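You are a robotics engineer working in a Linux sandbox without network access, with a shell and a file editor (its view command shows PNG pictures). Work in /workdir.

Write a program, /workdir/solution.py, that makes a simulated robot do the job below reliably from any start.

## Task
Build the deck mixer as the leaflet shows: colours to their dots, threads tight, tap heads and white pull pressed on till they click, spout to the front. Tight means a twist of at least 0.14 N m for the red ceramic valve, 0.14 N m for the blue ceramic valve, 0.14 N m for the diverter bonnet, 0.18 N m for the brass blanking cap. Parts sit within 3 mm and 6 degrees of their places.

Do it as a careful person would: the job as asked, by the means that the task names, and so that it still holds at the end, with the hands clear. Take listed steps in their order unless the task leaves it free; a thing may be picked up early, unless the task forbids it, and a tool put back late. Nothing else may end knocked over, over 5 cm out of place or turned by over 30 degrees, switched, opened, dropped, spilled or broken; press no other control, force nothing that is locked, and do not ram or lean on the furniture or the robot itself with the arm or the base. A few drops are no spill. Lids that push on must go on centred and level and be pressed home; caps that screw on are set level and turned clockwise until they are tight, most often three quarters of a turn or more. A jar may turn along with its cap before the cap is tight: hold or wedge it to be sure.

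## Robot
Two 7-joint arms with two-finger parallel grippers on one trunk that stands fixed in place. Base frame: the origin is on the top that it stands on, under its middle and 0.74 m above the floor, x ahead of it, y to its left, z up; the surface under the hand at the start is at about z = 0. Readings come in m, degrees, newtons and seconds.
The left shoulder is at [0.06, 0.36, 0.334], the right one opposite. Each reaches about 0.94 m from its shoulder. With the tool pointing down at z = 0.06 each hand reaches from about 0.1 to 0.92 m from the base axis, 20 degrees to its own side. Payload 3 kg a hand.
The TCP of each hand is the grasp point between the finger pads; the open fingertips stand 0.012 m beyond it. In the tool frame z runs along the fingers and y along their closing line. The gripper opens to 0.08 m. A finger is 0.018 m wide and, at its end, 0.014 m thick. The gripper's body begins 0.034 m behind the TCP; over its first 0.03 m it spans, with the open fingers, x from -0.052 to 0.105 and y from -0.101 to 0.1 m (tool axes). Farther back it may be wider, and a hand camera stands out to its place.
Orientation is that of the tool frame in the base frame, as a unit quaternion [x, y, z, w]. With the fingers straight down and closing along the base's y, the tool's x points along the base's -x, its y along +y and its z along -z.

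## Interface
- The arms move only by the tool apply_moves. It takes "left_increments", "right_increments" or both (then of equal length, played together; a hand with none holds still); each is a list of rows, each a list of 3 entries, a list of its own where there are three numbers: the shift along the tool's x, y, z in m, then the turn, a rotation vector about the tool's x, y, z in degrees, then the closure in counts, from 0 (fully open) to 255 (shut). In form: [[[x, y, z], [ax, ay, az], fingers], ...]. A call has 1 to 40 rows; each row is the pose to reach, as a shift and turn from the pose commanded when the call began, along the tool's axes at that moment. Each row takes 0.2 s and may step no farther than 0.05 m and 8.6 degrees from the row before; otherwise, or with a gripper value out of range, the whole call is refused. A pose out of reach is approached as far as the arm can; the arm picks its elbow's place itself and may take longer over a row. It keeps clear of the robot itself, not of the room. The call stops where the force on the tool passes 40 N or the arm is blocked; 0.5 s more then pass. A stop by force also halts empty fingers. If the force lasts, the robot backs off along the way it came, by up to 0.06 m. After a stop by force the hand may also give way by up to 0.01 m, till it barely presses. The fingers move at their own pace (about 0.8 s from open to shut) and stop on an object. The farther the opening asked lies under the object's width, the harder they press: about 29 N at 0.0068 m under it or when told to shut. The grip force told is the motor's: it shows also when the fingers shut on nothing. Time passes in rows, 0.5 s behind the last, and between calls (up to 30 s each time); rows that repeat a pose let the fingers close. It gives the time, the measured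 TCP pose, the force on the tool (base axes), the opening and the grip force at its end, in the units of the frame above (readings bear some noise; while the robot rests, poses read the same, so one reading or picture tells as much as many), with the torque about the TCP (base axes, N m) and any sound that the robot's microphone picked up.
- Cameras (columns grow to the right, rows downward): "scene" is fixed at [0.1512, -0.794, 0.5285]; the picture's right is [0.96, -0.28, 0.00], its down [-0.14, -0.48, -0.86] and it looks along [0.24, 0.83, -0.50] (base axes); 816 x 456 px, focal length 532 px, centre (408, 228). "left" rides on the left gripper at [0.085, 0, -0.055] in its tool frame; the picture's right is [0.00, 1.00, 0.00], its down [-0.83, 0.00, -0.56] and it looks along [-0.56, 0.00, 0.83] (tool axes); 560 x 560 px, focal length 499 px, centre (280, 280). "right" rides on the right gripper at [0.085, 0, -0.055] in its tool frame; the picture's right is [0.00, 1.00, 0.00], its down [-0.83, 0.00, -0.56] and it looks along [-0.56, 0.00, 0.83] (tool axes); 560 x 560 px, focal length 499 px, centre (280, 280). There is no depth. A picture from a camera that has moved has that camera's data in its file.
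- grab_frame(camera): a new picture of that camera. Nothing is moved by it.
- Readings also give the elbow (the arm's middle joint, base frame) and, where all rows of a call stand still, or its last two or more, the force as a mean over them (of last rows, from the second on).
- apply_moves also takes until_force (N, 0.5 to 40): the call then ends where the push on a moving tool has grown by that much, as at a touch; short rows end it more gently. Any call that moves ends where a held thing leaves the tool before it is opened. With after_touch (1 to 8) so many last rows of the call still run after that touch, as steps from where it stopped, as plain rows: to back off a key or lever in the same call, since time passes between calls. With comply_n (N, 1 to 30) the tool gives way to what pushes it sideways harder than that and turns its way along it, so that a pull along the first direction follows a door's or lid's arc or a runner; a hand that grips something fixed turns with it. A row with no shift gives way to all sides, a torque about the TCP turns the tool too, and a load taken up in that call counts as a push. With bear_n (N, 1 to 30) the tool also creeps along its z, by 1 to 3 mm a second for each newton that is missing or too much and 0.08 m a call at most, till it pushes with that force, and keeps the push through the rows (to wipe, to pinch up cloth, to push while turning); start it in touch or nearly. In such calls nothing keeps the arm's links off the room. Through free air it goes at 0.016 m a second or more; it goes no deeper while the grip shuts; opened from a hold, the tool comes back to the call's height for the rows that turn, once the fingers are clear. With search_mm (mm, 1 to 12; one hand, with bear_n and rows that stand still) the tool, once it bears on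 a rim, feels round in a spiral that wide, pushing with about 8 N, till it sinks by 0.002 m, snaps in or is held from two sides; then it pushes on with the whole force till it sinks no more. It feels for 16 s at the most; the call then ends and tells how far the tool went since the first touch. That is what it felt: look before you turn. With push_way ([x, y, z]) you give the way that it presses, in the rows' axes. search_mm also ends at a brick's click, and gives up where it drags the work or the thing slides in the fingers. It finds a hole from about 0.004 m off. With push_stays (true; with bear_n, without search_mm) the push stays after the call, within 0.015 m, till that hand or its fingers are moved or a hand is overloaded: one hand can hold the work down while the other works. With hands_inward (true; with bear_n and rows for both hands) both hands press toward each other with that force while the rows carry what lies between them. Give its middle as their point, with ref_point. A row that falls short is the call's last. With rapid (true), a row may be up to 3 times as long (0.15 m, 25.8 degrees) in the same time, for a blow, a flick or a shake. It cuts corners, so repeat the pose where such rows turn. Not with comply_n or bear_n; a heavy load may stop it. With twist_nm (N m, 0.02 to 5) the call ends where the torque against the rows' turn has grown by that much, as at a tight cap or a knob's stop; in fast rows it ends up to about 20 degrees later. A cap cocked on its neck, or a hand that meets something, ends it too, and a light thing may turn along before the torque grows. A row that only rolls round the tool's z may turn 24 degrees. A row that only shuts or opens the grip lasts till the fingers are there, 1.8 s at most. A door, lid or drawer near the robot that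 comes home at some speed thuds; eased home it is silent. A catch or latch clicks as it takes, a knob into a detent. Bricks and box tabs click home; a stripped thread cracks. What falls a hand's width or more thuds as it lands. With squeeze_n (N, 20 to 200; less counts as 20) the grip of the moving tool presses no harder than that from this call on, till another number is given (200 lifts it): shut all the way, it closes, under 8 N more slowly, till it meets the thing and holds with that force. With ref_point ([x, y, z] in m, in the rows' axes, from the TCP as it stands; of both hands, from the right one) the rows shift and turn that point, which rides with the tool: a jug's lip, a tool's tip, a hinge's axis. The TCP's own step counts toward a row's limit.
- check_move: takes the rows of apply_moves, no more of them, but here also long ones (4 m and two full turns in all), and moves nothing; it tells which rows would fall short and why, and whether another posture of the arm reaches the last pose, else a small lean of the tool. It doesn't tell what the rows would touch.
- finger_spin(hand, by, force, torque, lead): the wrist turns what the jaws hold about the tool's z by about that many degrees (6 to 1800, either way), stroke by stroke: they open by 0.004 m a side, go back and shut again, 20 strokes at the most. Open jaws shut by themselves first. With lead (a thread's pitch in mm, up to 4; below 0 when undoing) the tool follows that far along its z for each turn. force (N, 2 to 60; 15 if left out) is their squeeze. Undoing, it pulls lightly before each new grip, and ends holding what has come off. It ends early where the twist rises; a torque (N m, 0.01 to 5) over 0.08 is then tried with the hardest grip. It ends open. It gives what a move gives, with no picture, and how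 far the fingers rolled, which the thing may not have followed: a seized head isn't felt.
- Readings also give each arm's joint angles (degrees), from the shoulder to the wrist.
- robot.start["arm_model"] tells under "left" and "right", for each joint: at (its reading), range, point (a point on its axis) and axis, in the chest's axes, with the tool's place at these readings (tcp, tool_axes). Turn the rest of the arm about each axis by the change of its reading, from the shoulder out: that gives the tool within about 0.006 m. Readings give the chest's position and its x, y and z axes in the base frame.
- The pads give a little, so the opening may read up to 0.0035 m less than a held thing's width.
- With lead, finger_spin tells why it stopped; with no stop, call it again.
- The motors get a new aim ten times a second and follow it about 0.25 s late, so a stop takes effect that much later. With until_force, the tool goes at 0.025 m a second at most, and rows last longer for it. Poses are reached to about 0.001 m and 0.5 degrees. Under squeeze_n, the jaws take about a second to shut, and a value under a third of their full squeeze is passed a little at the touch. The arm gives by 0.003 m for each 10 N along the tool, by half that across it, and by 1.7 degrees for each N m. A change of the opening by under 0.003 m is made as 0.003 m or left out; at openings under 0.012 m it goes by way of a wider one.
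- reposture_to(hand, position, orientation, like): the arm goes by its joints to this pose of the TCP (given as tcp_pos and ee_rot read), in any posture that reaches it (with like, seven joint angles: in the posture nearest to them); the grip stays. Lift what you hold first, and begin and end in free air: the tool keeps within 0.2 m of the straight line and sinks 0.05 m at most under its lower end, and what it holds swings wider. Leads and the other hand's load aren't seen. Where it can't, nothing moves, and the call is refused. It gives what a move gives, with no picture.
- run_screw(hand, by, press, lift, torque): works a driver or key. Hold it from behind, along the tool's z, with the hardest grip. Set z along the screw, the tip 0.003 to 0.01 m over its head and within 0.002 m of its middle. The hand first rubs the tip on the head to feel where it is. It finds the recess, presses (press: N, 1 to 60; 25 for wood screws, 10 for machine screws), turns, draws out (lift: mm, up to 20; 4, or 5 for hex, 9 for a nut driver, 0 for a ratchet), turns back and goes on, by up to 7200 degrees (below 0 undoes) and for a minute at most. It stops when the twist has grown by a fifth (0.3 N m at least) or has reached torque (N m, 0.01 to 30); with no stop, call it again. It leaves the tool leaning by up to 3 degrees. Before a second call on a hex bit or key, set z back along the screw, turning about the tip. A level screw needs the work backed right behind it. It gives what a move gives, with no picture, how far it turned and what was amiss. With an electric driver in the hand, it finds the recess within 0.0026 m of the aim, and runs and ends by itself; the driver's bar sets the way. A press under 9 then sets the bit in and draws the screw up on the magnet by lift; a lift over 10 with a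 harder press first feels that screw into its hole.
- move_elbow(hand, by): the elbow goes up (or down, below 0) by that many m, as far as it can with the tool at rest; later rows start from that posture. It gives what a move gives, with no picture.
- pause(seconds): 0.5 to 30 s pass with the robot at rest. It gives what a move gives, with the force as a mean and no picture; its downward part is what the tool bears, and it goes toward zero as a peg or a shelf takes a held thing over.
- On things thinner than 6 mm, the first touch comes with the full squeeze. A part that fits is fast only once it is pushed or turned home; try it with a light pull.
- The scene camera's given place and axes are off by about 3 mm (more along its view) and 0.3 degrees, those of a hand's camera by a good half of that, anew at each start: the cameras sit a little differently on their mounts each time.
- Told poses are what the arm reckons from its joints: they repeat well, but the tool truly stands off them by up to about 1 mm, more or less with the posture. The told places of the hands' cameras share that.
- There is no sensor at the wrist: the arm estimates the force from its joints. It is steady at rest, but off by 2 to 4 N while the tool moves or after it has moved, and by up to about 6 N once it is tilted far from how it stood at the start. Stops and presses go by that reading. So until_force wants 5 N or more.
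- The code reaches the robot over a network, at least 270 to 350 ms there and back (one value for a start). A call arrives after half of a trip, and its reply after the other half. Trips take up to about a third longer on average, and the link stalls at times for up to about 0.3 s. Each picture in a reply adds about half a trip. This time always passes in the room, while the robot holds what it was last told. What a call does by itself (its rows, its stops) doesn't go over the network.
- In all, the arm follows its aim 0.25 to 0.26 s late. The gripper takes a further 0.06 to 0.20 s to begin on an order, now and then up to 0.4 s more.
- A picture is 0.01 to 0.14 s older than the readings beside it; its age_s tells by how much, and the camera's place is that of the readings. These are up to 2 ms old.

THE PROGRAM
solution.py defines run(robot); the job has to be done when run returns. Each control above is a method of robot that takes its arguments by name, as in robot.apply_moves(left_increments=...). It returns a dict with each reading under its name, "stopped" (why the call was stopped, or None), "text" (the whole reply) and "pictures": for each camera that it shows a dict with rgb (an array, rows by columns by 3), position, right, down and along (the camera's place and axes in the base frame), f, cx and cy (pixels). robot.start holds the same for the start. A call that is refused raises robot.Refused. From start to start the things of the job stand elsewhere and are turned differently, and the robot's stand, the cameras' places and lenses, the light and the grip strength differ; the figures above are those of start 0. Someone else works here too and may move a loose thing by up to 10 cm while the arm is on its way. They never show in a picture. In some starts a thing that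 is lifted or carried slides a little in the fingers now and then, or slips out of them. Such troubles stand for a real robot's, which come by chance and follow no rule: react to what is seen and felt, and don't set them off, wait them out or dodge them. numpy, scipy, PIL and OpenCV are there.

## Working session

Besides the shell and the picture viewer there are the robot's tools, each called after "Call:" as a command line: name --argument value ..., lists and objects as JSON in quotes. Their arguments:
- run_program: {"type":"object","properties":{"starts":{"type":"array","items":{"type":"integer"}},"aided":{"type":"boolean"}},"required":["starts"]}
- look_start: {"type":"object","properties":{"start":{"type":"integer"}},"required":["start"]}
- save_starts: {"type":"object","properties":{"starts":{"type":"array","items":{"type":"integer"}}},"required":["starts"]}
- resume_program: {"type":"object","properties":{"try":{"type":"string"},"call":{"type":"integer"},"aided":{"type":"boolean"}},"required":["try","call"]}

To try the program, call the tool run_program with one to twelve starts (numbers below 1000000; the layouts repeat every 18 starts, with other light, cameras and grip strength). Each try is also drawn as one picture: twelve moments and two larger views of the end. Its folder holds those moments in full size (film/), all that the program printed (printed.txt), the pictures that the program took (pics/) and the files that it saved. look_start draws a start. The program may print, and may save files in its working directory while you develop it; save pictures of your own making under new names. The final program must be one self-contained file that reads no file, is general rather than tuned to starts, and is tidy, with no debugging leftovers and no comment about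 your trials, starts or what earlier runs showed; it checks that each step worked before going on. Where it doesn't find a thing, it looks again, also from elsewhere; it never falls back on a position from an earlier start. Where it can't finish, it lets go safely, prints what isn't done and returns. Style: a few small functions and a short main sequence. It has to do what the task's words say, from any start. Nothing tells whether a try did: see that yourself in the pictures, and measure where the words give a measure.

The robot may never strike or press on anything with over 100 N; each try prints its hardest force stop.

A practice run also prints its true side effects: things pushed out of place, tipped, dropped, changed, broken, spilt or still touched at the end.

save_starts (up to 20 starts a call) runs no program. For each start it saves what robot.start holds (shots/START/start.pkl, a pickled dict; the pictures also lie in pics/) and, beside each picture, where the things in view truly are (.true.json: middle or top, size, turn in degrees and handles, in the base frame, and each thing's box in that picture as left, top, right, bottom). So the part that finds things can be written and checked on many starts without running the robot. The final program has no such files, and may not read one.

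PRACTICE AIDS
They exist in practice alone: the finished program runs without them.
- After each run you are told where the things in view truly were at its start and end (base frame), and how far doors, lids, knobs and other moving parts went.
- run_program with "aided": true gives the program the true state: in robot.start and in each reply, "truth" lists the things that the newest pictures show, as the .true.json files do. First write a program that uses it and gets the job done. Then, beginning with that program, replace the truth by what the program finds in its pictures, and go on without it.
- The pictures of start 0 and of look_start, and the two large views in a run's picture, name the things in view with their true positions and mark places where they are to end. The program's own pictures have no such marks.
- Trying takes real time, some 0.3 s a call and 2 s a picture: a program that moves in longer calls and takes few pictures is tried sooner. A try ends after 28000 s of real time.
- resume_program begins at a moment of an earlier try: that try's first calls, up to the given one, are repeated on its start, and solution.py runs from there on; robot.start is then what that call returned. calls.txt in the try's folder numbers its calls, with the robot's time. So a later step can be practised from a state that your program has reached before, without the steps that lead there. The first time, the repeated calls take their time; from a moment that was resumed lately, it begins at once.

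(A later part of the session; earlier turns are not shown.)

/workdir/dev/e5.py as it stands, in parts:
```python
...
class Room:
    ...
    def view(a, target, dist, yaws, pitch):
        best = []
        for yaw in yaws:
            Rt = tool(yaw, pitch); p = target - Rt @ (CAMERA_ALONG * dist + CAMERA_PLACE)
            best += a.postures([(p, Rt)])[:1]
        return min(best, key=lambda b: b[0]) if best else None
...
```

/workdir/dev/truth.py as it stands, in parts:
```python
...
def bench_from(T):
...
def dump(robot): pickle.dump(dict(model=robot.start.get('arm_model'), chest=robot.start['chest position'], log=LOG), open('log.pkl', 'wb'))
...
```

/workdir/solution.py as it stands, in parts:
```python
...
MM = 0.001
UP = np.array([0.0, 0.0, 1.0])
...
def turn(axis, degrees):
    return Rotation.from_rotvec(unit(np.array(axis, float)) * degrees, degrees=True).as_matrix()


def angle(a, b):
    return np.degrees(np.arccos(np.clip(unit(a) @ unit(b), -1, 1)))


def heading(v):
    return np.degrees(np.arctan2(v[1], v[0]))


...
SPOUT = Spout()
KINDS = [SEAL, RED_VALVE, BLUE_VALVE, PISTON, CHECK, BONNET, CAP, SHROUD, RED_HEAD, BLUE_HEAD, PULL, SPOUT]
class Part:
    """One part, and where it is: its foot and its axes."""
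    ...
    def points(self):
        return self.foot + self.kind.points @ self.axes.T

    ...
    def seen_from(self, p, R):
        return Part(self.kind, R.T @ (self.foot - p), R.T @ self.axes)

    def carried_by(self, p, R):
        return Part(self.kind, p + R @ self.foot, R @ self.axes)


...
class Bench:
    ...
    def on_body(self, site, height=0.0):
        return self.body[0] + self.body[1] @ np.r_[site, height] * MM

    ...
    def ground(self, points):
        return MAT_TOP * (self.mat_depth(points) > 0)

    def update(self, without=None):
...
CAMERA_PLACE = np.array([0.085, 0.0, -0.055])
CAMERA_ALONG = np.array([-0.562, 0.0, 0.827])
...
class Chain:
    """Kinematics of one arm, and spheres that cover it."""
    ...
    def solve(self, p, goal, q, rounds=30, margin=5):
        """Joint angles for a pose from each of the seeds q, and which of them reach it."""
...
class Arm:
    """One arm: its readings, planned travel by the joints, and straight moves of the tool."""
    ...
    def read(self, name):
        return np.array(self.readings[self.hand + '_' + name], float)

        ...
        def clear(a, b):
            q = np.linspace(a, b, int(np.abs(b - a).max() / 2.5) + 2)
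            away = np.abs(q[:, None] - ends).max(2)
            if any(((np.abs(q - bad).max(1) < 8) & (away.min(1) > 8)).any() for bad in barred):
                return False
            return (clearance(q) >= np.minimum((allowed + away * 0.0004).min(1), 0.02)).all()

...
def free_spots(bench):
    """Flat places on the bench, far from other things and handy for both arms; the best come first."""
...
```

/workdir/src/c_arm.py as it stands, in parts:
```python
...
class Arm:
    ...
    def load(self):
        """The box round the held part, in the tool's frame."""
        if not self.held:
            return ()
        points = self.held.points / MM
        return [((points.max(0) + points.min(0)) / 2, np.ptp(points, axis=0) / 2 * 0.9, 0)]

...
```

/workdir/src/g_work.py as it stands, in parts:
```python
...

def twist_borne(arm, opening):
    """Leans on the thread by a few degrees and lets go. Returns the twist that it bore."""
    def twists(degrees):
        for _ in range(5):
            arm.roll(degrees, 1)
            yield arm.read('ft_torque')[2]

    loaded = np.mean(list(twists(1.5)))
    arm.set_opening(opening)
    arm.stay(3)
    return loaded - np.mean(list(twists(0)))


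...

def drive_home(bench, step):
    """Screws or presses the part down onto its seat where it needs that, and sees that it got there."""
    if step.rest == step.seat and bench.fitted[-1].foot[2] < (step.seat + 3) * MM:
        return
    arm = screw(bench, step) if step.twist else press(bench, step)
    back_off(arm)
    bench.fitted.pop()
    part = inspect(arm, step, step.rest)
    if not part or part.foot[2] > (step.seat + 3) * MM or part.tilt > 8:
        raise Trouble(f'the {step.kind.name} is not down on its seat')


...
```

```bash
cd /workdir; cat dev/truth.py; echo -----; cat dev/teyes.py; echo -----; cat dev/fake.py; echo -----; cat dev/dry.sh; echo ----; cat dev/v0.py; echo ----; cat dev/data.py dev/vis.py; cat dev/s1.sh
```

```text
import pickle, time
def kind_of(name): return next((k for k in KINDS if k.name == name), None)
def part_from(t, head=None):
    k = kind_of(t['name']); c = np.array(t['centre'])
    if k is SPOUT:
        A = turn(UP, t['yaw'] + 90) @ turn([0, 1, 0], -t['tilt'])
        return Part(k, c + A @ [0.046, 0, -0.0645], A)
    h = t['yaw'] - 90 if head is None else head
    A = turn(UP, h) @ turn([0, 1, 0], t['tilt'] if t['tilt'] > 40 else 0)
    foot = c - A[:, 2] * k.height / 2
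    if t['tilt'] == 0: foot[2] = t['foot_top_z'][0]
    return Part(k, foot, A)
def body_from(t):
    A = turn(UP, t['yaw'] + 90); return np.array(t['centre']) * [1, 1, 0] - A @ [0.0165, 0, 0], A
def bench_from(T):
    b = Bench(); seen = set()
    for t in T:
        key = (t['name'], tuple(t.get('centre', ())))
        if key in seen or 'yaw' not in t: continue
        seen.add(key); A = turn(UP, t['yaw'] + 90); c = np.array(t['centre']) * [1, 1, 0]
        if 'body' in t['name']: b.body = body_from(t); b.mat = b.mat or (c + A @ [0.029, 0, 0], A)
        elif 'leaflet' in t['name']: b.leaflet = (c - A @ [0.0935, 0, 0], A)
        elif kind_of(t['name']):
            b.loose.append(part_from(t))
            if 'spout' in t['name']: b.holder = b.loose[-1].foot
    b.update(); return b
def make_arms(robot, bench):
    readings = dict(robot.start)
    L, R = (Arm(robot, h, readings, bench) for h in ('left', 'right'))
    L.other, R.other = R, L
    return L, R
LOG = []
def grab(arm, tag, **more):
    rep = arm.call('grab_frame', camera=arm.hand)
    P = dict(rep['pictures'][arm.hand]); rgb = P.pop('rgb')
    LOG.append(dict(tag=tag, P=P, hand=arm.hand, p=arm.p, R=arm.R, opening=arm.opening, q={a.hand: a.q for a in (arm, arm.other)}, truth=rep.get('truth'), **more))
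    return rep
def dump(robot): pickle.dump(dict(model=robot.start.get('arm_model'), chest=robot.start['chest position'], log=LOG), open('log.pkl', 'wb'))
import signal, sys
def _alarm(*a): raise SystemExit('watchdog')
def watchdog(seconds):
    signal.signal(signal.SIGALRM, _alarm); signal.alarm(seconds)
-----

class TruthEyes:
    def __init__(s, robot, start):
        np.set_printoptions(precision=4, suppress=True, linewidth=200)
        s.robot = robot
        if 'arm_model' not in robot.start: robot.start['arm_model'] = pickle.load(open('/workdir/shots/%d/start.pkl' % start, 'rb'))['arm_model']
        s.bench = Bench(); s.arms = make_arms(robot, s.bench); s.T = []
    def look(s, arm, tag, **more):
        rep = grab(arm, tag, **more); s.last = rep['pictures'][arm.hand]
        return [t for t in rep['truth'] if 'yaw' in t]
    def part(s, t):
        part = part_from(t)
        if t['tilt'] > 40 and 'ceramic' in t['name']:
            P = s.last; rgb = P['rgb'].astype(float); c = 0 if 'red' in t['name'] else 2
            score = rgb[..., c] - np.max(np.delete(rgb, c, 2), 2) * 1.4
            def at(X):
                d = X - P['position']; z = d @ P['along']
                u, v = int(P['cx'] + P['f'] * (d @ P['right']) / z), int(P['cy'] + P['f'] * (d @ P['down']) / z)
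                return score[max(v - 2, 0):v + 3, max(u - 2, 0):u + 3].mean()
            part = max((part_from(t, t['yaw'] + k) for k in (-90, 90)), key=lambda q: np.nan_to_num(at(q.foot + q.axis * 0.027), nan=-99))
        return part
    def resurvey(s):
        s.survey(True)
    def survey(s, again=False):
        found = {}; s.T = []
        for arm in s.arms if not again else ():
            arm.move(arm.p * [1, 1, 0] + UP * 0.36); arm.move(np.r_[min(arm.p[0], 0.46), arm.p[1:]])
        for arm, ys in zip(s.arms, ((0.42, 0.21, 0.0), (-0.08, -0.29, -0.5))):
            views = [(np.array([0.34, y, 0.42]) - tool(0, pitch) @ CAMERA_PLACE, tool(0, pitch)) for pitch, way in ((-22, 1), (-50, -1)) for y in ys[::way]]
            arm.go(arm.postures(views[::-1])[0][1])
            for view in views:
                arm.move(*view, settle=2)
                for t in s.look(arm, 'survey'):
                    s.T.append(t)
                    if kind_of(t['name']):
                        off = angle(t['centre'] - s.last['position'], s.last['along']); key = (t['name'], tuple(np.round(t['centre'], 2)) if kind_of(t['name']).count > 1 else 0)
                        if key not in found or off < found[key][0]: found[key] = (off, s.part(t))
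        b = bench_from(s.T); s.bench.body, s.bench.mat, s.bench.leaflet, s.bench.holder = b.body, b.mat, b.leaflet, b.holder
        s.bench.loose = []
        for _, p in found.values():
            if p.foot[2] < 0.03 and not any(np.linalg.norm(p.foot - o.foot) < 0.01 for o in s.bench.loose): s.bench.loose.append(p)
        s.bench.update(); print('found', len(s.bench.loose))
    def nearest(s, T, part):
        T = [t for t in T if t['name'] == part.kind.name]
        return min(T, key=lambda t: np.linalg.norm(t['centre'] - part.middle)) if T else None
    def refine(s, arm, part):
        t = s.nearest(s.look(arm, 'hover ' + part.kind.name), part)
        if t is None: raise Trouble('lost')
        new = s.part(t); print('   refine', t['centre'], t['yaw'], t['tilt'], 'moved', new.foot - part.foot); part.foot, part.axes = new.foot, new.axes; s.bench.update()
    def held(s, arm, held, body=False):
        T = s.look(arm, ('above ' if body else 'held ') + held.kind.name); world = held.carried_by(arm.p, arm.R); t = s.nearest(T, world)
        if body:
            for b in T:
                if 'body' in b['name']: s.bench.body = body_from(b)
        if t is None or np.linalg.norm(t['centre'] - world.middle) > 0.06: print('   held?', t); return held
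        print('   held', t['centre'], t['yaw'], t['tilt'], 'off', arm.R.T @ (t['centre'] - world.middle), 'tilt %.0f' % world.tilt)
        if held.kind is SPOUT: return part_from(t).seen_from(arm.p, arm.R)
        d = arm.R.T @ (t['centre'] - world.middle); new = Part(held.kind, held.foot + d, held.axes)
        new.foot[1] -= new.middle[1]
        return new
    def note(s, arm, tag, name=None):
        T = s.look(arm, tag); T = sorted(T, key=lambda t: np.linalg.norm(t['centre'] - arm.p))
        print('   note', tag, [(t['name'], t['centre'], t['foot_top_z'], t['yaw'], t['tilt']) for t in T[:1] + [b for b in T if 'body' in b['name']][:1]])
_call = Arm.call
QUIET = ('left_', 'right_', 'chest', 'clock', 'stopped', 'left joints', 'right joints')
def call(self, control, **a):
    try: rep = _call(self, control, **a)
    except Trouble as t: print('REFUSED', t, self.q, np.round(a.get('like', 0)), self.p, a.get('position')); raise
    extra = [l for l in rep['text'].split('\n') if l and not l.startswith(QUIET)]
    opts = {k: v for k, v in a.items() if k in ('until_force', 'twist_nm', 'bear_n', 'search_mm', 'squeeze_n')}
    if control != 'grab_frame' and (opts or rep['stopped'] or extra):
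        print('      %.0f' % rep['clock'], self.hand[0], control[:5], opts, self.p, 'yaw %.1f' % heading(-self.R[:, 0]), 'F', self.read('wrist_force'), 'Tz', self.read('ft_torque')[2], 'w', self.opening, 'g', self.read('gripper_force'), (rep['stopped'] or '')[:90], ' | '.join(extra)[:200])
    return rep
Arm.call = call
_cheapest = cheapest
def cheapest(bench, options):
    t0 = time.process_time(); pl = _cheapest(bench, options)
    if pl and sys._getframe(1).f_code.co_name == 'reach': o = pl.option; print('   plan c%.0f' % pl.cost, o.arm.hand, pl.posture.round(0), o.p, 'yaw %.0f lean %.0f' % (heading(-o.R[:, 0]), angle(o.R[:, 2], -UP)), 'entry %.3f' % np.linalg.norm(pl.way[0][0] - pl.way[1][0]), '%.1fs' % (time.process_time() - t0))
    return pl
-----
"""kinematic stand-in for dry runs of the planning"""
import sys, pickle, numpy as np, time
src = open('/workdir/solution.py').read(); exec(src)
class Fake:
    class Refused(Exception): pass
    def __init__(s, k):
        s.start = pickle.load(open(f'/workdir/shots/{k}/start.pkl', 'rb'))
        s.chain = {h: Chain(s.start['arm_model'][h], np.array(s.start['chest position'])) for h in ('left', 'right')}
        s.q = {h: np.array(s.start[h + '_joint angles'], float) for h in s.chain}; s.w = {h: 0.08 for h in s.chain}; s.held = {}; s.clock = 0
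        T = pickle.load(open(f'/workdir/dev/t{k}.pkl', 'rb')); s.b = bench_from(T); s.fixed = [t for t in T if 'body' in t['name'] or 'leaflet' in t['name']]
        rng = np.random.default_rng(k)
        for kind in KINDS:
            while sum(p.kind is kind for p in s.b.loose) < kind.count:
                s.b.update(); foot = max(free_spots(s.b), key=lambda x: abs(x[1] - s.b.body[0][1])); s.b.loose.append(Part(kind, foot, np.eye(3)))
        s.start.update(s.reply())
    def pose(s, h): p, R = s.chain[h].pose(s.q[h]); return p[0], R[0]
    def reply(s, stopped=None, text=''):
        d = dict(stopped=stopped, text=text, clock=s.clock)
        for h in s.q:
            p, R = s.pose(h); d.update({h + '_tcp_pos': p, h + '_ee_rot': Rotation.from_matrix(R).as_quat(), h + '_joint angles': s.q[h], h + '_width': s.w[h], h + '_wrist_force': np.zeros(3), h + '_ft_torque': np.zeros(3), h + '_gripper_force': 0})
        return d
    def goto(s, h, p, R, seed=None):
        q, ok = s.chain[h].solve(p, R, s.q[h] if seed is None else seed, margin=1)
        if not ok[0]: print('!!! FAKE unreachable', h, p, s.q[h].round(0))
        s.q[h] = q[0]
        if h in s.held: part, rel = s.held[h]; n = rel.carried_by(*s.pose(h)); part.foot, part.axes = n.foot, n.axes
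    def apply_moves(s, left_increments=None, right_increments=None, **o):
        h, rows = ('left', left_increments) if left_increments else ('right', right_increments)
        assert 1 <= len(rows) <= 40
        p0, R0 = s.pose(h); s.clock += 1
        for sh, tw, g in rows:
            s.clock += 0.2; s.goto(h, p0 + R0 @ sh, R0 @ Rotation.from_rotvec(tw, degrees=True).as_matrix()); w = 0.08 * (1 - g / 255); p, R = s.pose(h)
            if h in s.held:
                part = s.held[h][0]
                if w > s.w[h]:
                    del s.held[h]; s.w[h] = w
                    if part.points[:, 2].min() < 0.02:
                        m = part.middle; part.axes = np.eye(3) if part.tilt < 25 else turn(UP, heading(part.axis)) @ turn([0, 1, 0], 90)
                        if part.tilt > 25: part.foot = m - part.axis * part.kind.height / 2
                        part.foot[2] += s.b.ground(part.foot) - part.points[:, 2].min()
            else:
                part = min(s.b.loose, key=lambda x: np.linalg.norm(x.points - p, axis=1).min())
                if g == 255 and np.linalg.norm(part.points - p, axis=1).min() < 0.02: s.held[h] = part, part.seen_from(p, R); s.w[h] = part.kind.width or 0.02
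                else: s.w[h] = w
        return s.reply('the torque grew' if 'twist_nm' in o and np.random.rand() < 0.3 else None, 'click' if 'bear_n' in o else '')
    def reposture_to(s, hand, position, orientation, like):
        s.clock += 2.2; s.goto(hand, np.array(position), Rotation.from_quat(orientation).as_matrix(), np.array(like)); return s.reply()
    def check_move(s, **a): return dict(text='ok')
    def grab_frame(s, camera):
        p, R = s.pose(camera); T = list(s.fixed)
        for x in s.b.loose:
            c = x.middle; yaw = heading(x.axis) + 90
            if x.kind is SPOUT: c = x.foot - x.axes @ [0.046, 0, -0.0645]; yaw = heading(x.axes[:, 0]) - 90
            T.append(dict(name=x.kind.name, centre=c.round(4).tolist(), yaw=yaw, tilt=round(x.tilt), foot_top_z=[round(x.foot[2], 4), 0]))
        P = dict(rgb=np.zeros((560, 560, 3), np.uint8), position=p + R @ CAMERA_PLACE, right=R[:, 1], along=R @ CAMERA_ALONG, down=np.cross(R @ CAMERA_ALONG, R[:, 1]), f=499, cx=280, cy=280)
        return dict(s.reply(), pictures={camera: P}, truth=T)
def dump(robot): pass
for k in sys.argv[1:]:
    t0 = time.time(); f = Fake(int(k)); print('=== layout', k)
    try: run(f)
    except Trouble as t: print('!!! FAILED', k, t)
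    print('=== done', k, 'clock %.0f cpu %.0f' % (f.clock, time.time() - t0))
-----
cd /workdir; export OMP_NUM_THREADS=1 OPENBLAS_NUM_THREADS=1
timeout 560 python3 -u dev/fake.py $1 > /tmp/f1.txt 2>&1 &
timeout 560 python3 -u dev/fake.py $2 > /tmp/f2.txt 2>&1; wait
grep -h -E "=== done|!!!|TROUBLE|FAILED|Error" /tmp/f1.txt /tmp/f2.txt
----
import sys; sys.path.insert(0, '/workdir/dev')
for f in ('src/a_geom.py','src/b_parts.py','src/c_arm.py','src/d_view.py','src/e_find.py','dev/truth.py'): exec(open('/workdir/' + f).read())
import os
if os.path.exists('/workdir/dev/looks.txt'): exec(open('/workdir/dev/looks.txt').read())
from data import *; import vis
np.set_printoptions(precision=2, suppress=True, linewidth=200)
class A:
    def __init__(s, e, shift=np.zeros(3)): s.p, s.R, s.opening, s.camera_shift, s.mat_tone = e['p'], e['R'], e['opening'], shift, e.get('mat_tone')
def overlay(view, pts, centre=None, half=90, scale=2, gain=1.0, col=(255, 0, 255)):
    px = view.project(pts); c = (px.max(0) + px.min(0)) / 2 if centre is None else centre
    M = np.array([[scale, 0, (half - c[0]) * scale], [0, scale, (half - c[1]) * scale]], float)
    im = cv2.warpAffine(np.clip(255 * (np.maximum(np.exp(view.tone) - 30, 0) / 255) ** gain, 0, 255).astype(np.uint8), M, (int(2 * half * scale),) * 2, flags=cv2.INTER_CUBIC)
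    for u, v in px @ M[:, :2].T + M[:, 2]: cv2.circle(im, (int(u * 16), int(v * 16)), 10, col, -1, cv2.LINE_AA, 4)
    return im
import os
def runs():
    Ds = [load_run(r) for r in RUNS]
    cal = pickle.load(open('/workdir/dev/cal.pkl', 'rb')) if os.path.exists('/workdir/dev/cal.pkl') else {}
    for r, D in zip(RUNS, Ds):
        for h in ('left', 'right'):
            if (r, h) not in cal:
                x = np.array([camera_error(View(pic(e), A(e))) for e in D['log'][:12] if e['hand'] == h]); cal[r, h] = np.median(x, 0); print(r, h, cal[r, h] / MM, x.std(0) / MM)
            if (r, h, 't') not in cal: cal[r, h, 't'] = mat_tone([View(pic(e), A(e)) for e in D['log'][:12] if e['hand'] == h]); print(cal[r, h, 't'])
        for e in D['log']: e['shift'], e['mat_tone'] = cal[r, e['hand']], cal[r, e['hand'], 't']
    pickle.dump(cal, open('/workdir/dev/cal.pkl', 'wb'))
    return Ds
def view_of(e): return View(pic(e), A(e, e['shift']))
def true_part(e, kind):
    T = [t for t in e['truth'] if t['name'] == kind.name and 'yaw' in t]
    return min(T, key=lambda t: np.linalg.norm(t['centre'] - e['p'] - e['R'][:, 2] * 0.02)) if T else None
----
import pickle, glob, cv2, numpy as np, json
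def load_run(d):
    D = pickle.load(open(f'/workdir/runs/{d}/log.pkl', 'rb')); files = sorted(f for f in glob.glob(f'/workdir/runs/{d}/pics/*.png') if '/000_' not in f)
    files.sort(key=lambda f: int(f.split('/')[-1].split('_')[0]))
    assert len(files) == len(D['log']), (len(files), len(D['log']))
    for e, f in zip(D['log'], files): e['file'] = f; e['run'] = d
    return D
def pic(e):
    return dict(e['P'], rgb=cv2.imread(e['file'])[..., ::-1].copy())
STARTS = (108, 109, 110, 111, 112, 113, 115, 117, 119, 121, 123, 125)
RUNS = ['025_start%d' % s for s in STARTS]
import numpy as np, cv2, pickle, json
def proj(P, X):
    d = np.asarray(X, float) - P['position']
    z = d @ P['along']
    return np.stack([P['cx'] + P['f'] * (d @ P['right']) / z, P['cy'] + P['f'] * (d @ P['down']) / z], -1)
def load(png):
    P = {k: np.array(v) if isinstance(v, list) else v for k, v in json.load(open(png[:-4] + '.json')).items()}
    P['rgb'] = cv2.imread(png)[..., ::-1].copy(); return P
def rect(P, O, U, V, ur, vr, res=0.0005, grid=0.01):
    """picture rectified on the plane O + u U + v V (v upward)"""
    u = np.arange(ur[0], ur[1], res); v = np.arange(vr[1], vr[0], -res)
    X = O + u[None, :, None] * np.array(U) + v[:, None, None] * np.array(V)
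    m = proj(P, X).astype(np.float32) - 0.5
    im = cv2.remap(P['rgb'], m[..., 0], m[..., 1], cv2.INTER_CUBIC)
    ov = im.copy()
    if grid:
        for g in np.arange(np.ceil(ur[0] / grid), ur[1] / grid):
            x = int(round((g * grid - ur[0]) / res)); cv2.line(ov, (x, 0), (x, len(v)), (255, 0, 255) if g % 5 == 0 else (255, 255, 0), 1)
        for g in np.arange(np.ceil(vr[0] / grid), vr[1] / grid):
            y = int(round((vr[1] - g * grid) / res)); cv2.line(ov, (0, y), (len(u), y), (255, 0, 255) if g % 5 == 0 else (255, 255, 0), 1)
        im = cv2.addWeighted(im, 0.7, ov, 0.3, 0)
        for g in np.arange(np.ceil(ur[0] / grid / 5), ur[1] / grid / 5):
            cv2.putText(im, '%g' % (g * 5 * grid * 1000), (int((g * 5 * grid - ur[0]) / res), 12), 0, 0.4, (255, 255, 0))
        for g in np.arange(np.ceil(vr[0] / grid / 5), vr[1] / grid / 5):
            cv2.putText(im, '%g' % (g * 5 * grid * 1000), (0, int((vr[1] - g * 5 * grid) / res)), 0, 0.4, (255, 255, 0))
    return im
def save(ims, out, cols=3):
    h = max(i.shape[0] for i in ims); w = max(i.shape[1] for i in ims)
    W = np.zeros((h * ((len(ims) + cols - 1) // cols), w * cols, 3), np.uint8)
    for k, i in enumerate(ims): W[(k // cols) * h:(k // cols) * h + i.shape[0], (k % cols) * w:(k % cols) * w + i.shape[1]] = i
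    cv2.imwrite(out, W[..., ::-1])
cd /workdir; export OMP_NUM_THREADS=1 OPENBLAS_NUM_THREADS=1; (timeout 550 python3 dev/$1 0 1 2 3 4 5 > /tmp/f1.txt 2>&1 & timeout 550 python3 dev/$1 6 7 8 9 10 11 > /tmp/f2.txt 2>&1; wait); cat /tmp/f1.txt /tmp/f2.txt
```

```bash
cd /workdir; cat > dev/build.sh <<'EOF'
# usage: build.sh [dev]   -> solution.py (with dev logging when an argument is given)
cd /workdir && python3 - "$@" <<'PY'
import sys
text = ''.join(open('src/' + f + '.py').read() for f in 'a_geom b_parts c_arm d_view e_find f_plan g_work'.split())
text = text.replace('#LOOKS\n', open('dev/looks.txt').read())
for extra in sys.argv[1:]:
    text += '\n' + open('dev/' + extra + '.py').read()
open('solution.py', 'w').write(text)
PY
python3 -c "import solution" && wc -l solution.py
EOF
cat > dev/trace.py <<'EOF'
# ---- development logging only
import pickle, time, signal, sys, traceback, functools
np.set_printoptions(precision=4, suppress=True, linewidth=250)
LOG, OUT, DEPTH, STATE = [], [None], [0], {}
def say(*a):
    if OUT[0] is None: OUT[0] = open('trace.txt', 'w')
    print('  ' * DEPTH[0] + ' '.join(str(x) for x in a), file=OUT[0], flush=True)
def pack(p): return p and (p.kind.name, p.foot.copy(), p.axes.copy())
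def show(x):
    if isinstance(x, Part): return '<%s foot %s mid %s tilt %.1f hd %.0f>' % (x.kind.name, (x.foot / MM).round(1), (x.middle / MM).round(1), x.tilt, heading(x.axes[:, 0 if x.kind is SPOUT else 2]))
    if isinstance(x, Arm): return x.hand
    if isinstance(x, Step): return '%s@%s' % (x.kind.name, x.site)
    if isinstance(x, Option): return '<c%.0f %s p %s yaw %.0f lean %.0f>' % (x.cost, x.arm.hand, (x.p / MM).round(1), heading(-x.R[:, 0]), angle(x.R[:, 2], -UP))
    if isinstance(x, dict): return {show(k): show(v) for k, v in x.items()}
    if isinstance(x, (float, np.floating)): return round(float(x), 4)
    if isinstance(x, (int, bool, np.bool_, type(None), str)): return x
    if isinstance(x, list) and x and isinstance(x[0], View): return '%d views' % len(x)
    return '.'
QUIET = ('left_', 'right_', 'chest', 'clock', 'stopped', 'left joints', 'right joints')
_call = Arm.call
def call(self, control, **a):
    STATE['n'] = STATE.get('n', 0) + 1
    try: rep = _call(self, control, **a)
    except Trouble as t: say('REFUSED', t, self.q, np.round(a.get('like', 0)), self.p, a.get('position')); raise
    STATE['clock'] = rep['clock']
    extra = [l for l in rep['text'].split('\n') if l and not l.startswith(QUIET)]
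    opts = {k: v for k, v in a.items() if k in ('until_force', 'twist_nm', 'bear_n', 'search_mm', 'squeeze_n')}
    if control != 'grab_frame' and (opts or rep['stopped'] or extra):
        say('    t%.0f' % rep['clock'], self.hand[0], control[:5], opts, (self.p / MM).round(1), 'yaw %.1f' % heading(-self.R[:, 0]), 'F', self.read('wrist_force'), 'Tz', self.read('ft_torque')[2], 'w', self.opening, 'g', self.read('gripper_force'), (rep['stopped'] or '')[:110], ' | '.join(extra)[:200])
    if control == 'grab_frame':
        P = dict(rep['pictures'][self.hand]); P.pop('rgb'); b = self.bench
        f, names = sys._getframe(1), []
        while f: names.append(f.f_code.co_name); f = f.f_back
        tag = '/'.join(n for n in names[::-1] if n in TRACED + ['sweep'])
        LOG.append(dict(tag=tag, P=P, hand=self.hand, p=self.p, R=self.R, opening=self.opening, q={x.hand: x.q for x in b.arms}, truth=rep.get('truth'), clock=rep['clock'],
                        held=pack(self.held), shift=self.camera_shift.copy(), mat_tone=self.mat_tone, body=b.body, mat=b.mat, leaflet=b.leaflet, holder=b.holder,
                        loose=[pack(x) for x in b.loose], fitted=[pack(x) for x in b.fitted], step=STATE.get('step')))
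        if 'sweep' not in tag:
            T = sorted((t for t in rep.get('truth') or [] if 'yaw' in t), key=lambda t: np.linalg.norm(t['centre'] - self.p - self.R[:, 2] * 0.04))
            T = [t for t in T if 'body' not in t['name']][:1] + [t for t in T if 'body' in t['name']][:1]
            say('    pic %d t%.0f' % (len(LOG) - 1, rep['clock']), [(t['name'], (np.array(t['centre']) / MM).round(1).tolist(), t['foot_top_z'], t['yaw'], t['tilt']) for t in T])
    return rep
Arm.call = call
TRACED = 'survey take_stock free_hands stand_back carry_out place fetch fitting_costs take put_down insert inspect drive_home screw press twist_borne reach close_in check_grip check_body seen_closely on_site in_fingers relocate_body colour_share'.split()
LEAVES = 'fitting_costs reach close_in twist_borne seen_closely in_fingers relocate_body colour_share'.split()
def traced(name):
    f = globals()[name]
    def g(*a, **k):
        t0 = time.process_time(); args = [s for s in map(show, a) if s != '.']
        if name == 'carry_out': STATE['step'] = a[1]
        if name not in LEAVES: say(name, *args, 't%.0f' % STATE.get('clock', 0))
        DEPTH[0] += 1
        try: r = f(*a, **k)
        except Trouble as t:
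            DEPTH[0] -= 1; say('!!', name, 'TROUBLE', t); raise
        DEPTH[0] -= 1
        if name == 'survey':
            b = a[0]
            for n in ('mat', 'body', 'leaflet'): say('  ', n, getattr(b, n)[0] / MM, 'yaw %.2f' % heading(getattr(b, n)[1][:, 0]))
            for x in b.loose: say('  ', show(x))
            say('   cameras', [x.camera_shift / MM for x in b.arms])
        more = ['body', a[1].body[0] / MM, 'yaw %.2f' % heading(a[1].body[1][:, 0]), 'met %.2f' % STATE['met']] if name == 'relocate_body' else ['met %.2f' % STATE['met']] if name in ('colour_share',) else []
        if name == 'reach' and r: more = [r.arm.q.round(0)]
        if name in LEAVES or r is not None: say(name, '->', show(r), *more, 'cpu %.1f' % (time.process_time() - t0))
        return r
    g.__name__ = name; globals()[name] = g
for _name in TRACED: traced(_name)
_fit_edges = fit_edges
def fit_edges(*a, **k):
    r = _fit_edges(*a, **k); STATE['met'] = r[2]
    if sys._getframe(1).f_code.co_name in ('in_fingers', 'sharpened') and STATE.get('step') is not None: say('met %.2f' % r[2])
    return r
def _alarm(*a): raise SystemExit('watchdog')
_run = run
def run(robot):
    signal.signal(signal.SIGALRM, _alarm); signal.alarm(7000)
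    t0 = time.time()
    try: _run(robot)
    except BaseException: say(traceback.format_exc()); print(traceback.format_exc()[-600:])
    say('END clock', STATE.get('clock'), 'calls', STATE.get('n'), 'pics', len(LOG), 'cpu %.0f real %.0f' % (time.process_time(), time.time() - t0))
    pickle.dump(dict(model=robot.start.get('arm_model'), chest=robot.start['chest position'], log=LOG), open('log.pkl', 'wb'))
EOF
sh dev/build.sh trace
cat > dev/fake.py <<'EOF'
"""kinematic stand-in for dry runs of the planning; perception is replaced by the truth"""
import sys, pickle, numpy as np, time, os
text = ''.join(open('/workdir/src/' + f + '.py').read() for f in 'a_geom b_parts c_arm d_view e_find f_plan g_work'.split())
exec(text.replace('#LOOKS\n', open('/workdir/dev/looks.txt').read()))
exec(open('/workdir/dev/truth.py').read().split('def make_arms')[0])
W = {}
def copy(p): return Part(p.kind, p.foot, p.axes.copy())
def nearest(part, pool): 
    pool = [x for x in pool if x.kind is part.kind]
    return min(pool, key=lambda x: np.linalg.norm(x.middle - part.middle)) if pool else None
def camera_error(view): return np.zeros(3)
def mat_tone(views): return np.zeros(3)
def find_mat(views): return W['f'].b.mat
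def find_body(views, bench): return W['f'].b.body
def find_leaflet(views, bench): return W['f'].b.leaflet
def find_parts(views, bench, wanted): return [copy(x) for x in W['f'].b.loose if x.points[:, 2].min() < 0.02]
def seen_closely(views, bench, part): return copy(nearest(part, W['f'].b.loose))
def relocate_body(views, bench, others=()): STATE['met'] = 1; return True
def in_fingers(view, held): return W['f'].held[view.arm.hand][1] if view.arm.hand in W['f'].held else None
def on_site(views, bench, step):
    x = nearest(Part(step.kind, bench.on_body(step.site, step.rest), np.eye(3)), W['f'].b.loose).seen_from(*bench.body)
    if np.linalg.norm(x.foot[:2] / MM - step.site) < 3:
        return Part(x.kind, np.r_[x.foot[:2], (step.seat if any(f.f_code.co_name == 'drive_home' for f in frames()) else step.rest) * MM], x.axes)
def frames():
    f = sys._getframe()
    while f: yield f; f = f.f_back
exec(open('/workdir/dev/trace.py').read())
class Fake:
    class Refused(Exception): pass
    def __init__(s, k):
        s.start = pickle.load(open(f'/workdir/shots/{k}/start.pkl', 'rb'))
        s.chain = {h: Chain(s.start['arm_model'][h], np.array(s.start['chest position'])) for h in ('left', 'right')}
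        s.q = {h: np.array(s.start[h + '_joint angles'], float) for h in s.chain}; s.w = {h: 0.08 for h in s.chain}; s.held = {}; s.clock = 0
        T = pickle.load(open(f'/workdir/dev/t{k}.pkl', 'rb')); s.b = bench_from(T); s.fixed = [t for t in T if 'body' in t['name'] or 'leaflet' in t['name']]
        for kind in KINDS:
            while sum(p.kind is kind for p in s.b.loose) < kind.count:
                s.b.update(); foot = max(free_spots(s.b), key=lambda x: abs(x[1] - s.b.body[0][1])); s.b.loose.append(Part(kind, foot, np.eye(3)))
        s.start.update(s.reply()); s.twists = 0
    def pose(s, h): p, R = s.chain[h].pose(s.q[h]); return p[0], R[0]
    def reply(s, stopped=None, text='', tz=0):
        d = dict(stopped=stopped, text=text, clock=s.clock)
        for h in s.q:
            p, R = s.pose(h); d.update({h + '_tcp_pos': p, h + '_ee_rot': Rotation.from_matrix(R).as_quat(), h + '_joint angles': s.q[h], h + '_width': s.w[h], h + '_wrist_force': np.zeros(3), h + '_ft_torque': np.array([0, 0, tz]), h + '_gripper_force': 0})
        return d
    def goto(s, h, p, R, seed=None):
        q, ok = s.chain[h].solve(p, R, s.q[h] if seed is None else seed, margin=1)
        if not ok[0]: print('!!! FAKE unreachable', h, p, s.q[h].round(0))
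        s.q[h] = q[0]
        if h in s.held: part, rel = s.held[h]; n = rel.carried_by(*s.pose(h)); part.foot, part.axes = n.foot, n.axes
    def apply_moves(s, left_increments=None, right_increments=None, **o):
        h, rows = ('left', left_increments) if left_increments else ('right', right_increments)
        assert 1 <= len(rows) <= 40
        p0, R0 = s.pose(h); s.clock += 1; last = (np.zeros(3), np.zeros(3))
        for sh, tw, g in rows:
            assert np.linalg.norm(np.array(sh) - last[0]) < 0.05 and np.linalg.norm(np.array(tw) - last[1]) < 8.6, (sh, tw, last); last = (sh, tw)
            s.clock += 0.2; s.goto(h, p0 + R0 @ sh, R0 @ Rotation.from_rotvec(tw, degrees=True).as_matrix()); w = 0.08 * (1 - g / 255); p, R = s.pose(h)
            if h in s.held:
                part = s.held[h][0]
                if w > s.w[h]:
                    del s.held[h]; s.w[h] = w
                    if part.points[:, 2].min() < 0.02:
                        m = part.middle; part.axes = np.eye(3) if part.tilt < 25 else turn(UP, heading(part.axis)) @ turn([0, 1, 0], 90)
                        if part.tilt > 25: part.foot = m - part.axis * part.kind.height / 2
                        part.foot[2] += s.b.ground(part.foot) - part.points[:, 2].min()
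            else:
                part = min(s.b.loose, key=lambda x: np.linalg.norm(x.points - p, axis=1).min())
                if g == 255 and 'squeeze_n' in o and np.linalg.norm(part.points - p, axis=1).min() < 0.02: s.held[h] = part, part.seen_from(p, R); s.w[h] = part.kind.width or 0.02
                else: s.w[h] = w
        tight = any(f.f_code.co_name == 'twist_borne' for f in frames()) and rows[0][2] == 255
        return s.reply('the torque grew by the amount asked' if 'twist_nm' in o and np.random.rand() < 0.3 else None, 'heard: snap' if 'bear_n' in o else '', 0.4 * tight)
    def reposture_to(s, hand, position, orientation, like):
        s.clock += 2.2; s.goto(hand, np.array(position), Rotation.from_quat(orientation).as_matrix(), np.array(like)); return s.reply()
    def check_move(s, **a): return dict(text='ok')
    def grab_frame(s, camera):
        p, R = s.pose(camera)
        P = dict(rgb=np.zeros((56, 56, 3), np.uint8), position=p + R @ CAMERA_PLACE, right=R[:, 1], along=R @ CAMERA_ALONG, down=np.cross(R @ CAMERA_ALONG, R[:, 1]), f=499, cx=280, cy=280)
        return dict(s.reply(), pictures={camera: P})
for k in sys.argv[1:]:
    os.makedirs('/tmp/fake/' + k, exist_ok=True); os.chdir('/tmp/fake/' + k); OUT[0] = None; LOG.clear()
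    t0 = time.time(); f = W['f'] = Fake(int(k)); print('=== layout', k)
    run(f)
    print('=== done', k, 'clock %.0f cpu %.0f' % (f.clock, time.time() - t0))
EOF
cat > dev/dry.sh <<'EOF'
cd /workdir; export OMP_NUM_THREADS=1 OPENBLAS_NUM_THREADS=1
timeout 560 python3 -u dev/fake.py $1 > /tmp/f1.txt 2>&1 &
timeout 560 python3 -u dev/fake.py $2 > /tmp/f2.txt 2>&1; wait
cat /tmp/f1.txt /tmp/f2.txt
EOF
sh dev/dry.sh "0" "1"
```

```text
1767 solution.py
=== layout 0
The mixer is built.
=== done 0 clock 1158 cpu 54
=== layout 1
The mixer is built.
=== done 1 clock 1257 cpu 70
```

```bash
cd /workdir; (for i in $(seq 1 60); do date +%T; ps aux --sort=-rss | head -6 | cut -c1-160; free -m | head -2; sleep 30; done > /tmp/mon.txt 2>&1 &) ; head -60 /tmp/fake/0/trace.txt | cut -c1-200
```

```text
carry_out 0 black seat seal@(0, 100) t0
  take_stock black seat seal@(0, 100) t0
    survey t0
       mat [341.9956 -37.5061   0.    ] yaw -1.00
       body [296.5025 -36.712    0.    ] yaw -1.00
       leaflet [509.5 -93.    0. ] yaw 0.00
       <black seat seal foot [228. 186.   6.] mid [228. 186.  11.] tilt 0.0 hd 0>
       <chrome shroud foot [329. 163.   6.] mid [329.  163.   24.5] tilt 0.0 hd 0>
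       <black seat seal foot [ 250. -221.    6.] mid [ 250. -221.   11.] tilt 0.0 hd 0>
       <chrome shroud foot [ 325. -237.    6.] mid [ 325.  -237.    24.5] tilt 0.0 hd 0>
       <diverter piston foot [413.  24.   6.] mid [413.   24.   27.5] tilt 0.0 hd 0>
       <green check valve foot [ 468. -153.    6.] mid [ 468. -153.   18.] tilt 0.0 hd 0>
       <swivel spout foot [ 433.3 -343.9    6. ] mid [ 431.4 -343.8   41.9] tilt 3.0 hd -1>
       <red ceramic valve foot [ 249. -286.    6.] mid [ 249.  -286.    28.5] tilt 0.0 hd 0>
       <red tap head foot [330. 248.   6.] mid [330.  248.   19.5] tilt 0.0 hd 0>
       <blue ceramic valve foot [193.8 277.1  19. ] mid [214. 287.  19.] tilt 90.0 hd 26>
       <blue tap head foot [ 248. -356.    6.] mid [ 248.  -356.    19.5] tilt 0.0 hd 0>
       <diverter bonnet foot [484. 224.   6.] mid [484.  224.   14.1] tilt 0.0 hd 0>
       <white diverter pull foot [415. 267.   6.] mid [415. 267.  15.] tilt 0.0 hd 0>
       <brass blanking cap foot [ 429. -109.    6.] mid [ 429.  -109.    16.4] tilt 0.0 hd 0>
       cameras [array([0., 0., 0.]), array([0., 0., 0.])]
  place black seat seal@(0, 100) t63
    fetch black seat seal@(0, 100) t63
      fitting_costs -> {'left': 35.7693, 'right': 1.0} cpu 0.8
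      take <black seat seal foot [228. 186.   6.] mid [228. 186.  11.] tilt 0.0 hd 0> {'left': 35.7693, 'right': 1.0} t63
        reach -> <c1 right p [228. 186.  23.] yaw 90 lean 0> [ 70.  27.   3. 122.  -3.  31. -15.] cpu 0.7
            pic 16 t70 []
        seen_closely -> <black seat seal foot [228. 186.   6.] mid [228. 186.  11.] tilt 0.0 hd 0> cpu 0.0
              t74 r apply {'until_force': 10} [228. 186.  23.] yaw 90.0 F [0. 0. 0.] Tz 0.0 w 0.036078431372549014 g 0.0  
        close_in -> 0.0 cpu 0.0
            t75 r apply {'squeeze_n': 30} [228. 186.  23.] yaw 90.0 F [0. 0. 0.] Tz 0.0 w 0.022 g 0.0  
            pic 17 t78 []
        check_grip right t78
          in_fingers -> <black seat seal foot [-0. -0. 17.] mid [-0. -0. 12.] tilt 180.0 hd 23> cpu 0.0
      take -> right cpu 0.7
    fetch -> right cpu 1.6
    insert right black seat seal@(0, 100) t78
      reach -> <c0 right p [298.2  63.3  69.5] yaw 0 lean 0> [ 67.  10.  -6. 140.   2.  29.  59.] cpu 0.2
          pic 18 t84 []
      check_grip right t84
        in_fingers -> <black seat seal foot [-0. -0. 17.] mid [-0. -0. 12.] tilt 180.0 hd 23> cpu 0.0
      check_body right t84
            pic 19 t84 []
        relocate_body -> True body [296.5025 -36.712    0.    ] yaw -1.00 met 1.00 cpu 0.0
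          t88 r apply {'until_force': 12} [298.2  63.2  74. ] yaw -0.0 F [0. 0. 0.] Tz 0.0 w 0.022 g 0.0  
          t90 r apply {'until_force': 8} [298.2  63.3  63.5] yaw -0.0 F [0. 0. 0.] Tz 0.0 w 0.022 g 0.0  
    inspect right black seat seal@(0, 100) 36 t94
          pic 20 t94 []
      on_site 1 views black seat seal@(0, 100) t94
      on_site -> <black seat seal foot [ -0. 100.  36.] mid [ -0. 100.  41.] tilt 0.0 hd 102> cpu 0.0
    inspect -> <black seat seal foot [ -0. 100.  36.] mid [ -0. 100.  41.] tilt 0.0 hd 102> cpu 0.0
  drive_home black seat seal@(0, 100) t94
carry_out -> True cpu 2.2
carry_out 1 black seat seal@(0, -100) t94
  place black seat seal@(0, -100) t94
    fetch black seat seal@(0, -100) t94
      fitting_costs -> {'left': 1.0, 'right': 139.3281} cpu 1.3
      take <black seat seal foot [ 250. -221.    6.] mid [ 250. -221.   11.] tilt 0.0 hd 0> {'left': 1.0, 'right': 139.3281} t94
        reach -> <c1 left p [ 250. -221.   23.] yaw -135 lean 0> [ 61.  32.  11. 113. -10.  35. -57.] cpu 0.6
            pic 21 t110 []
```

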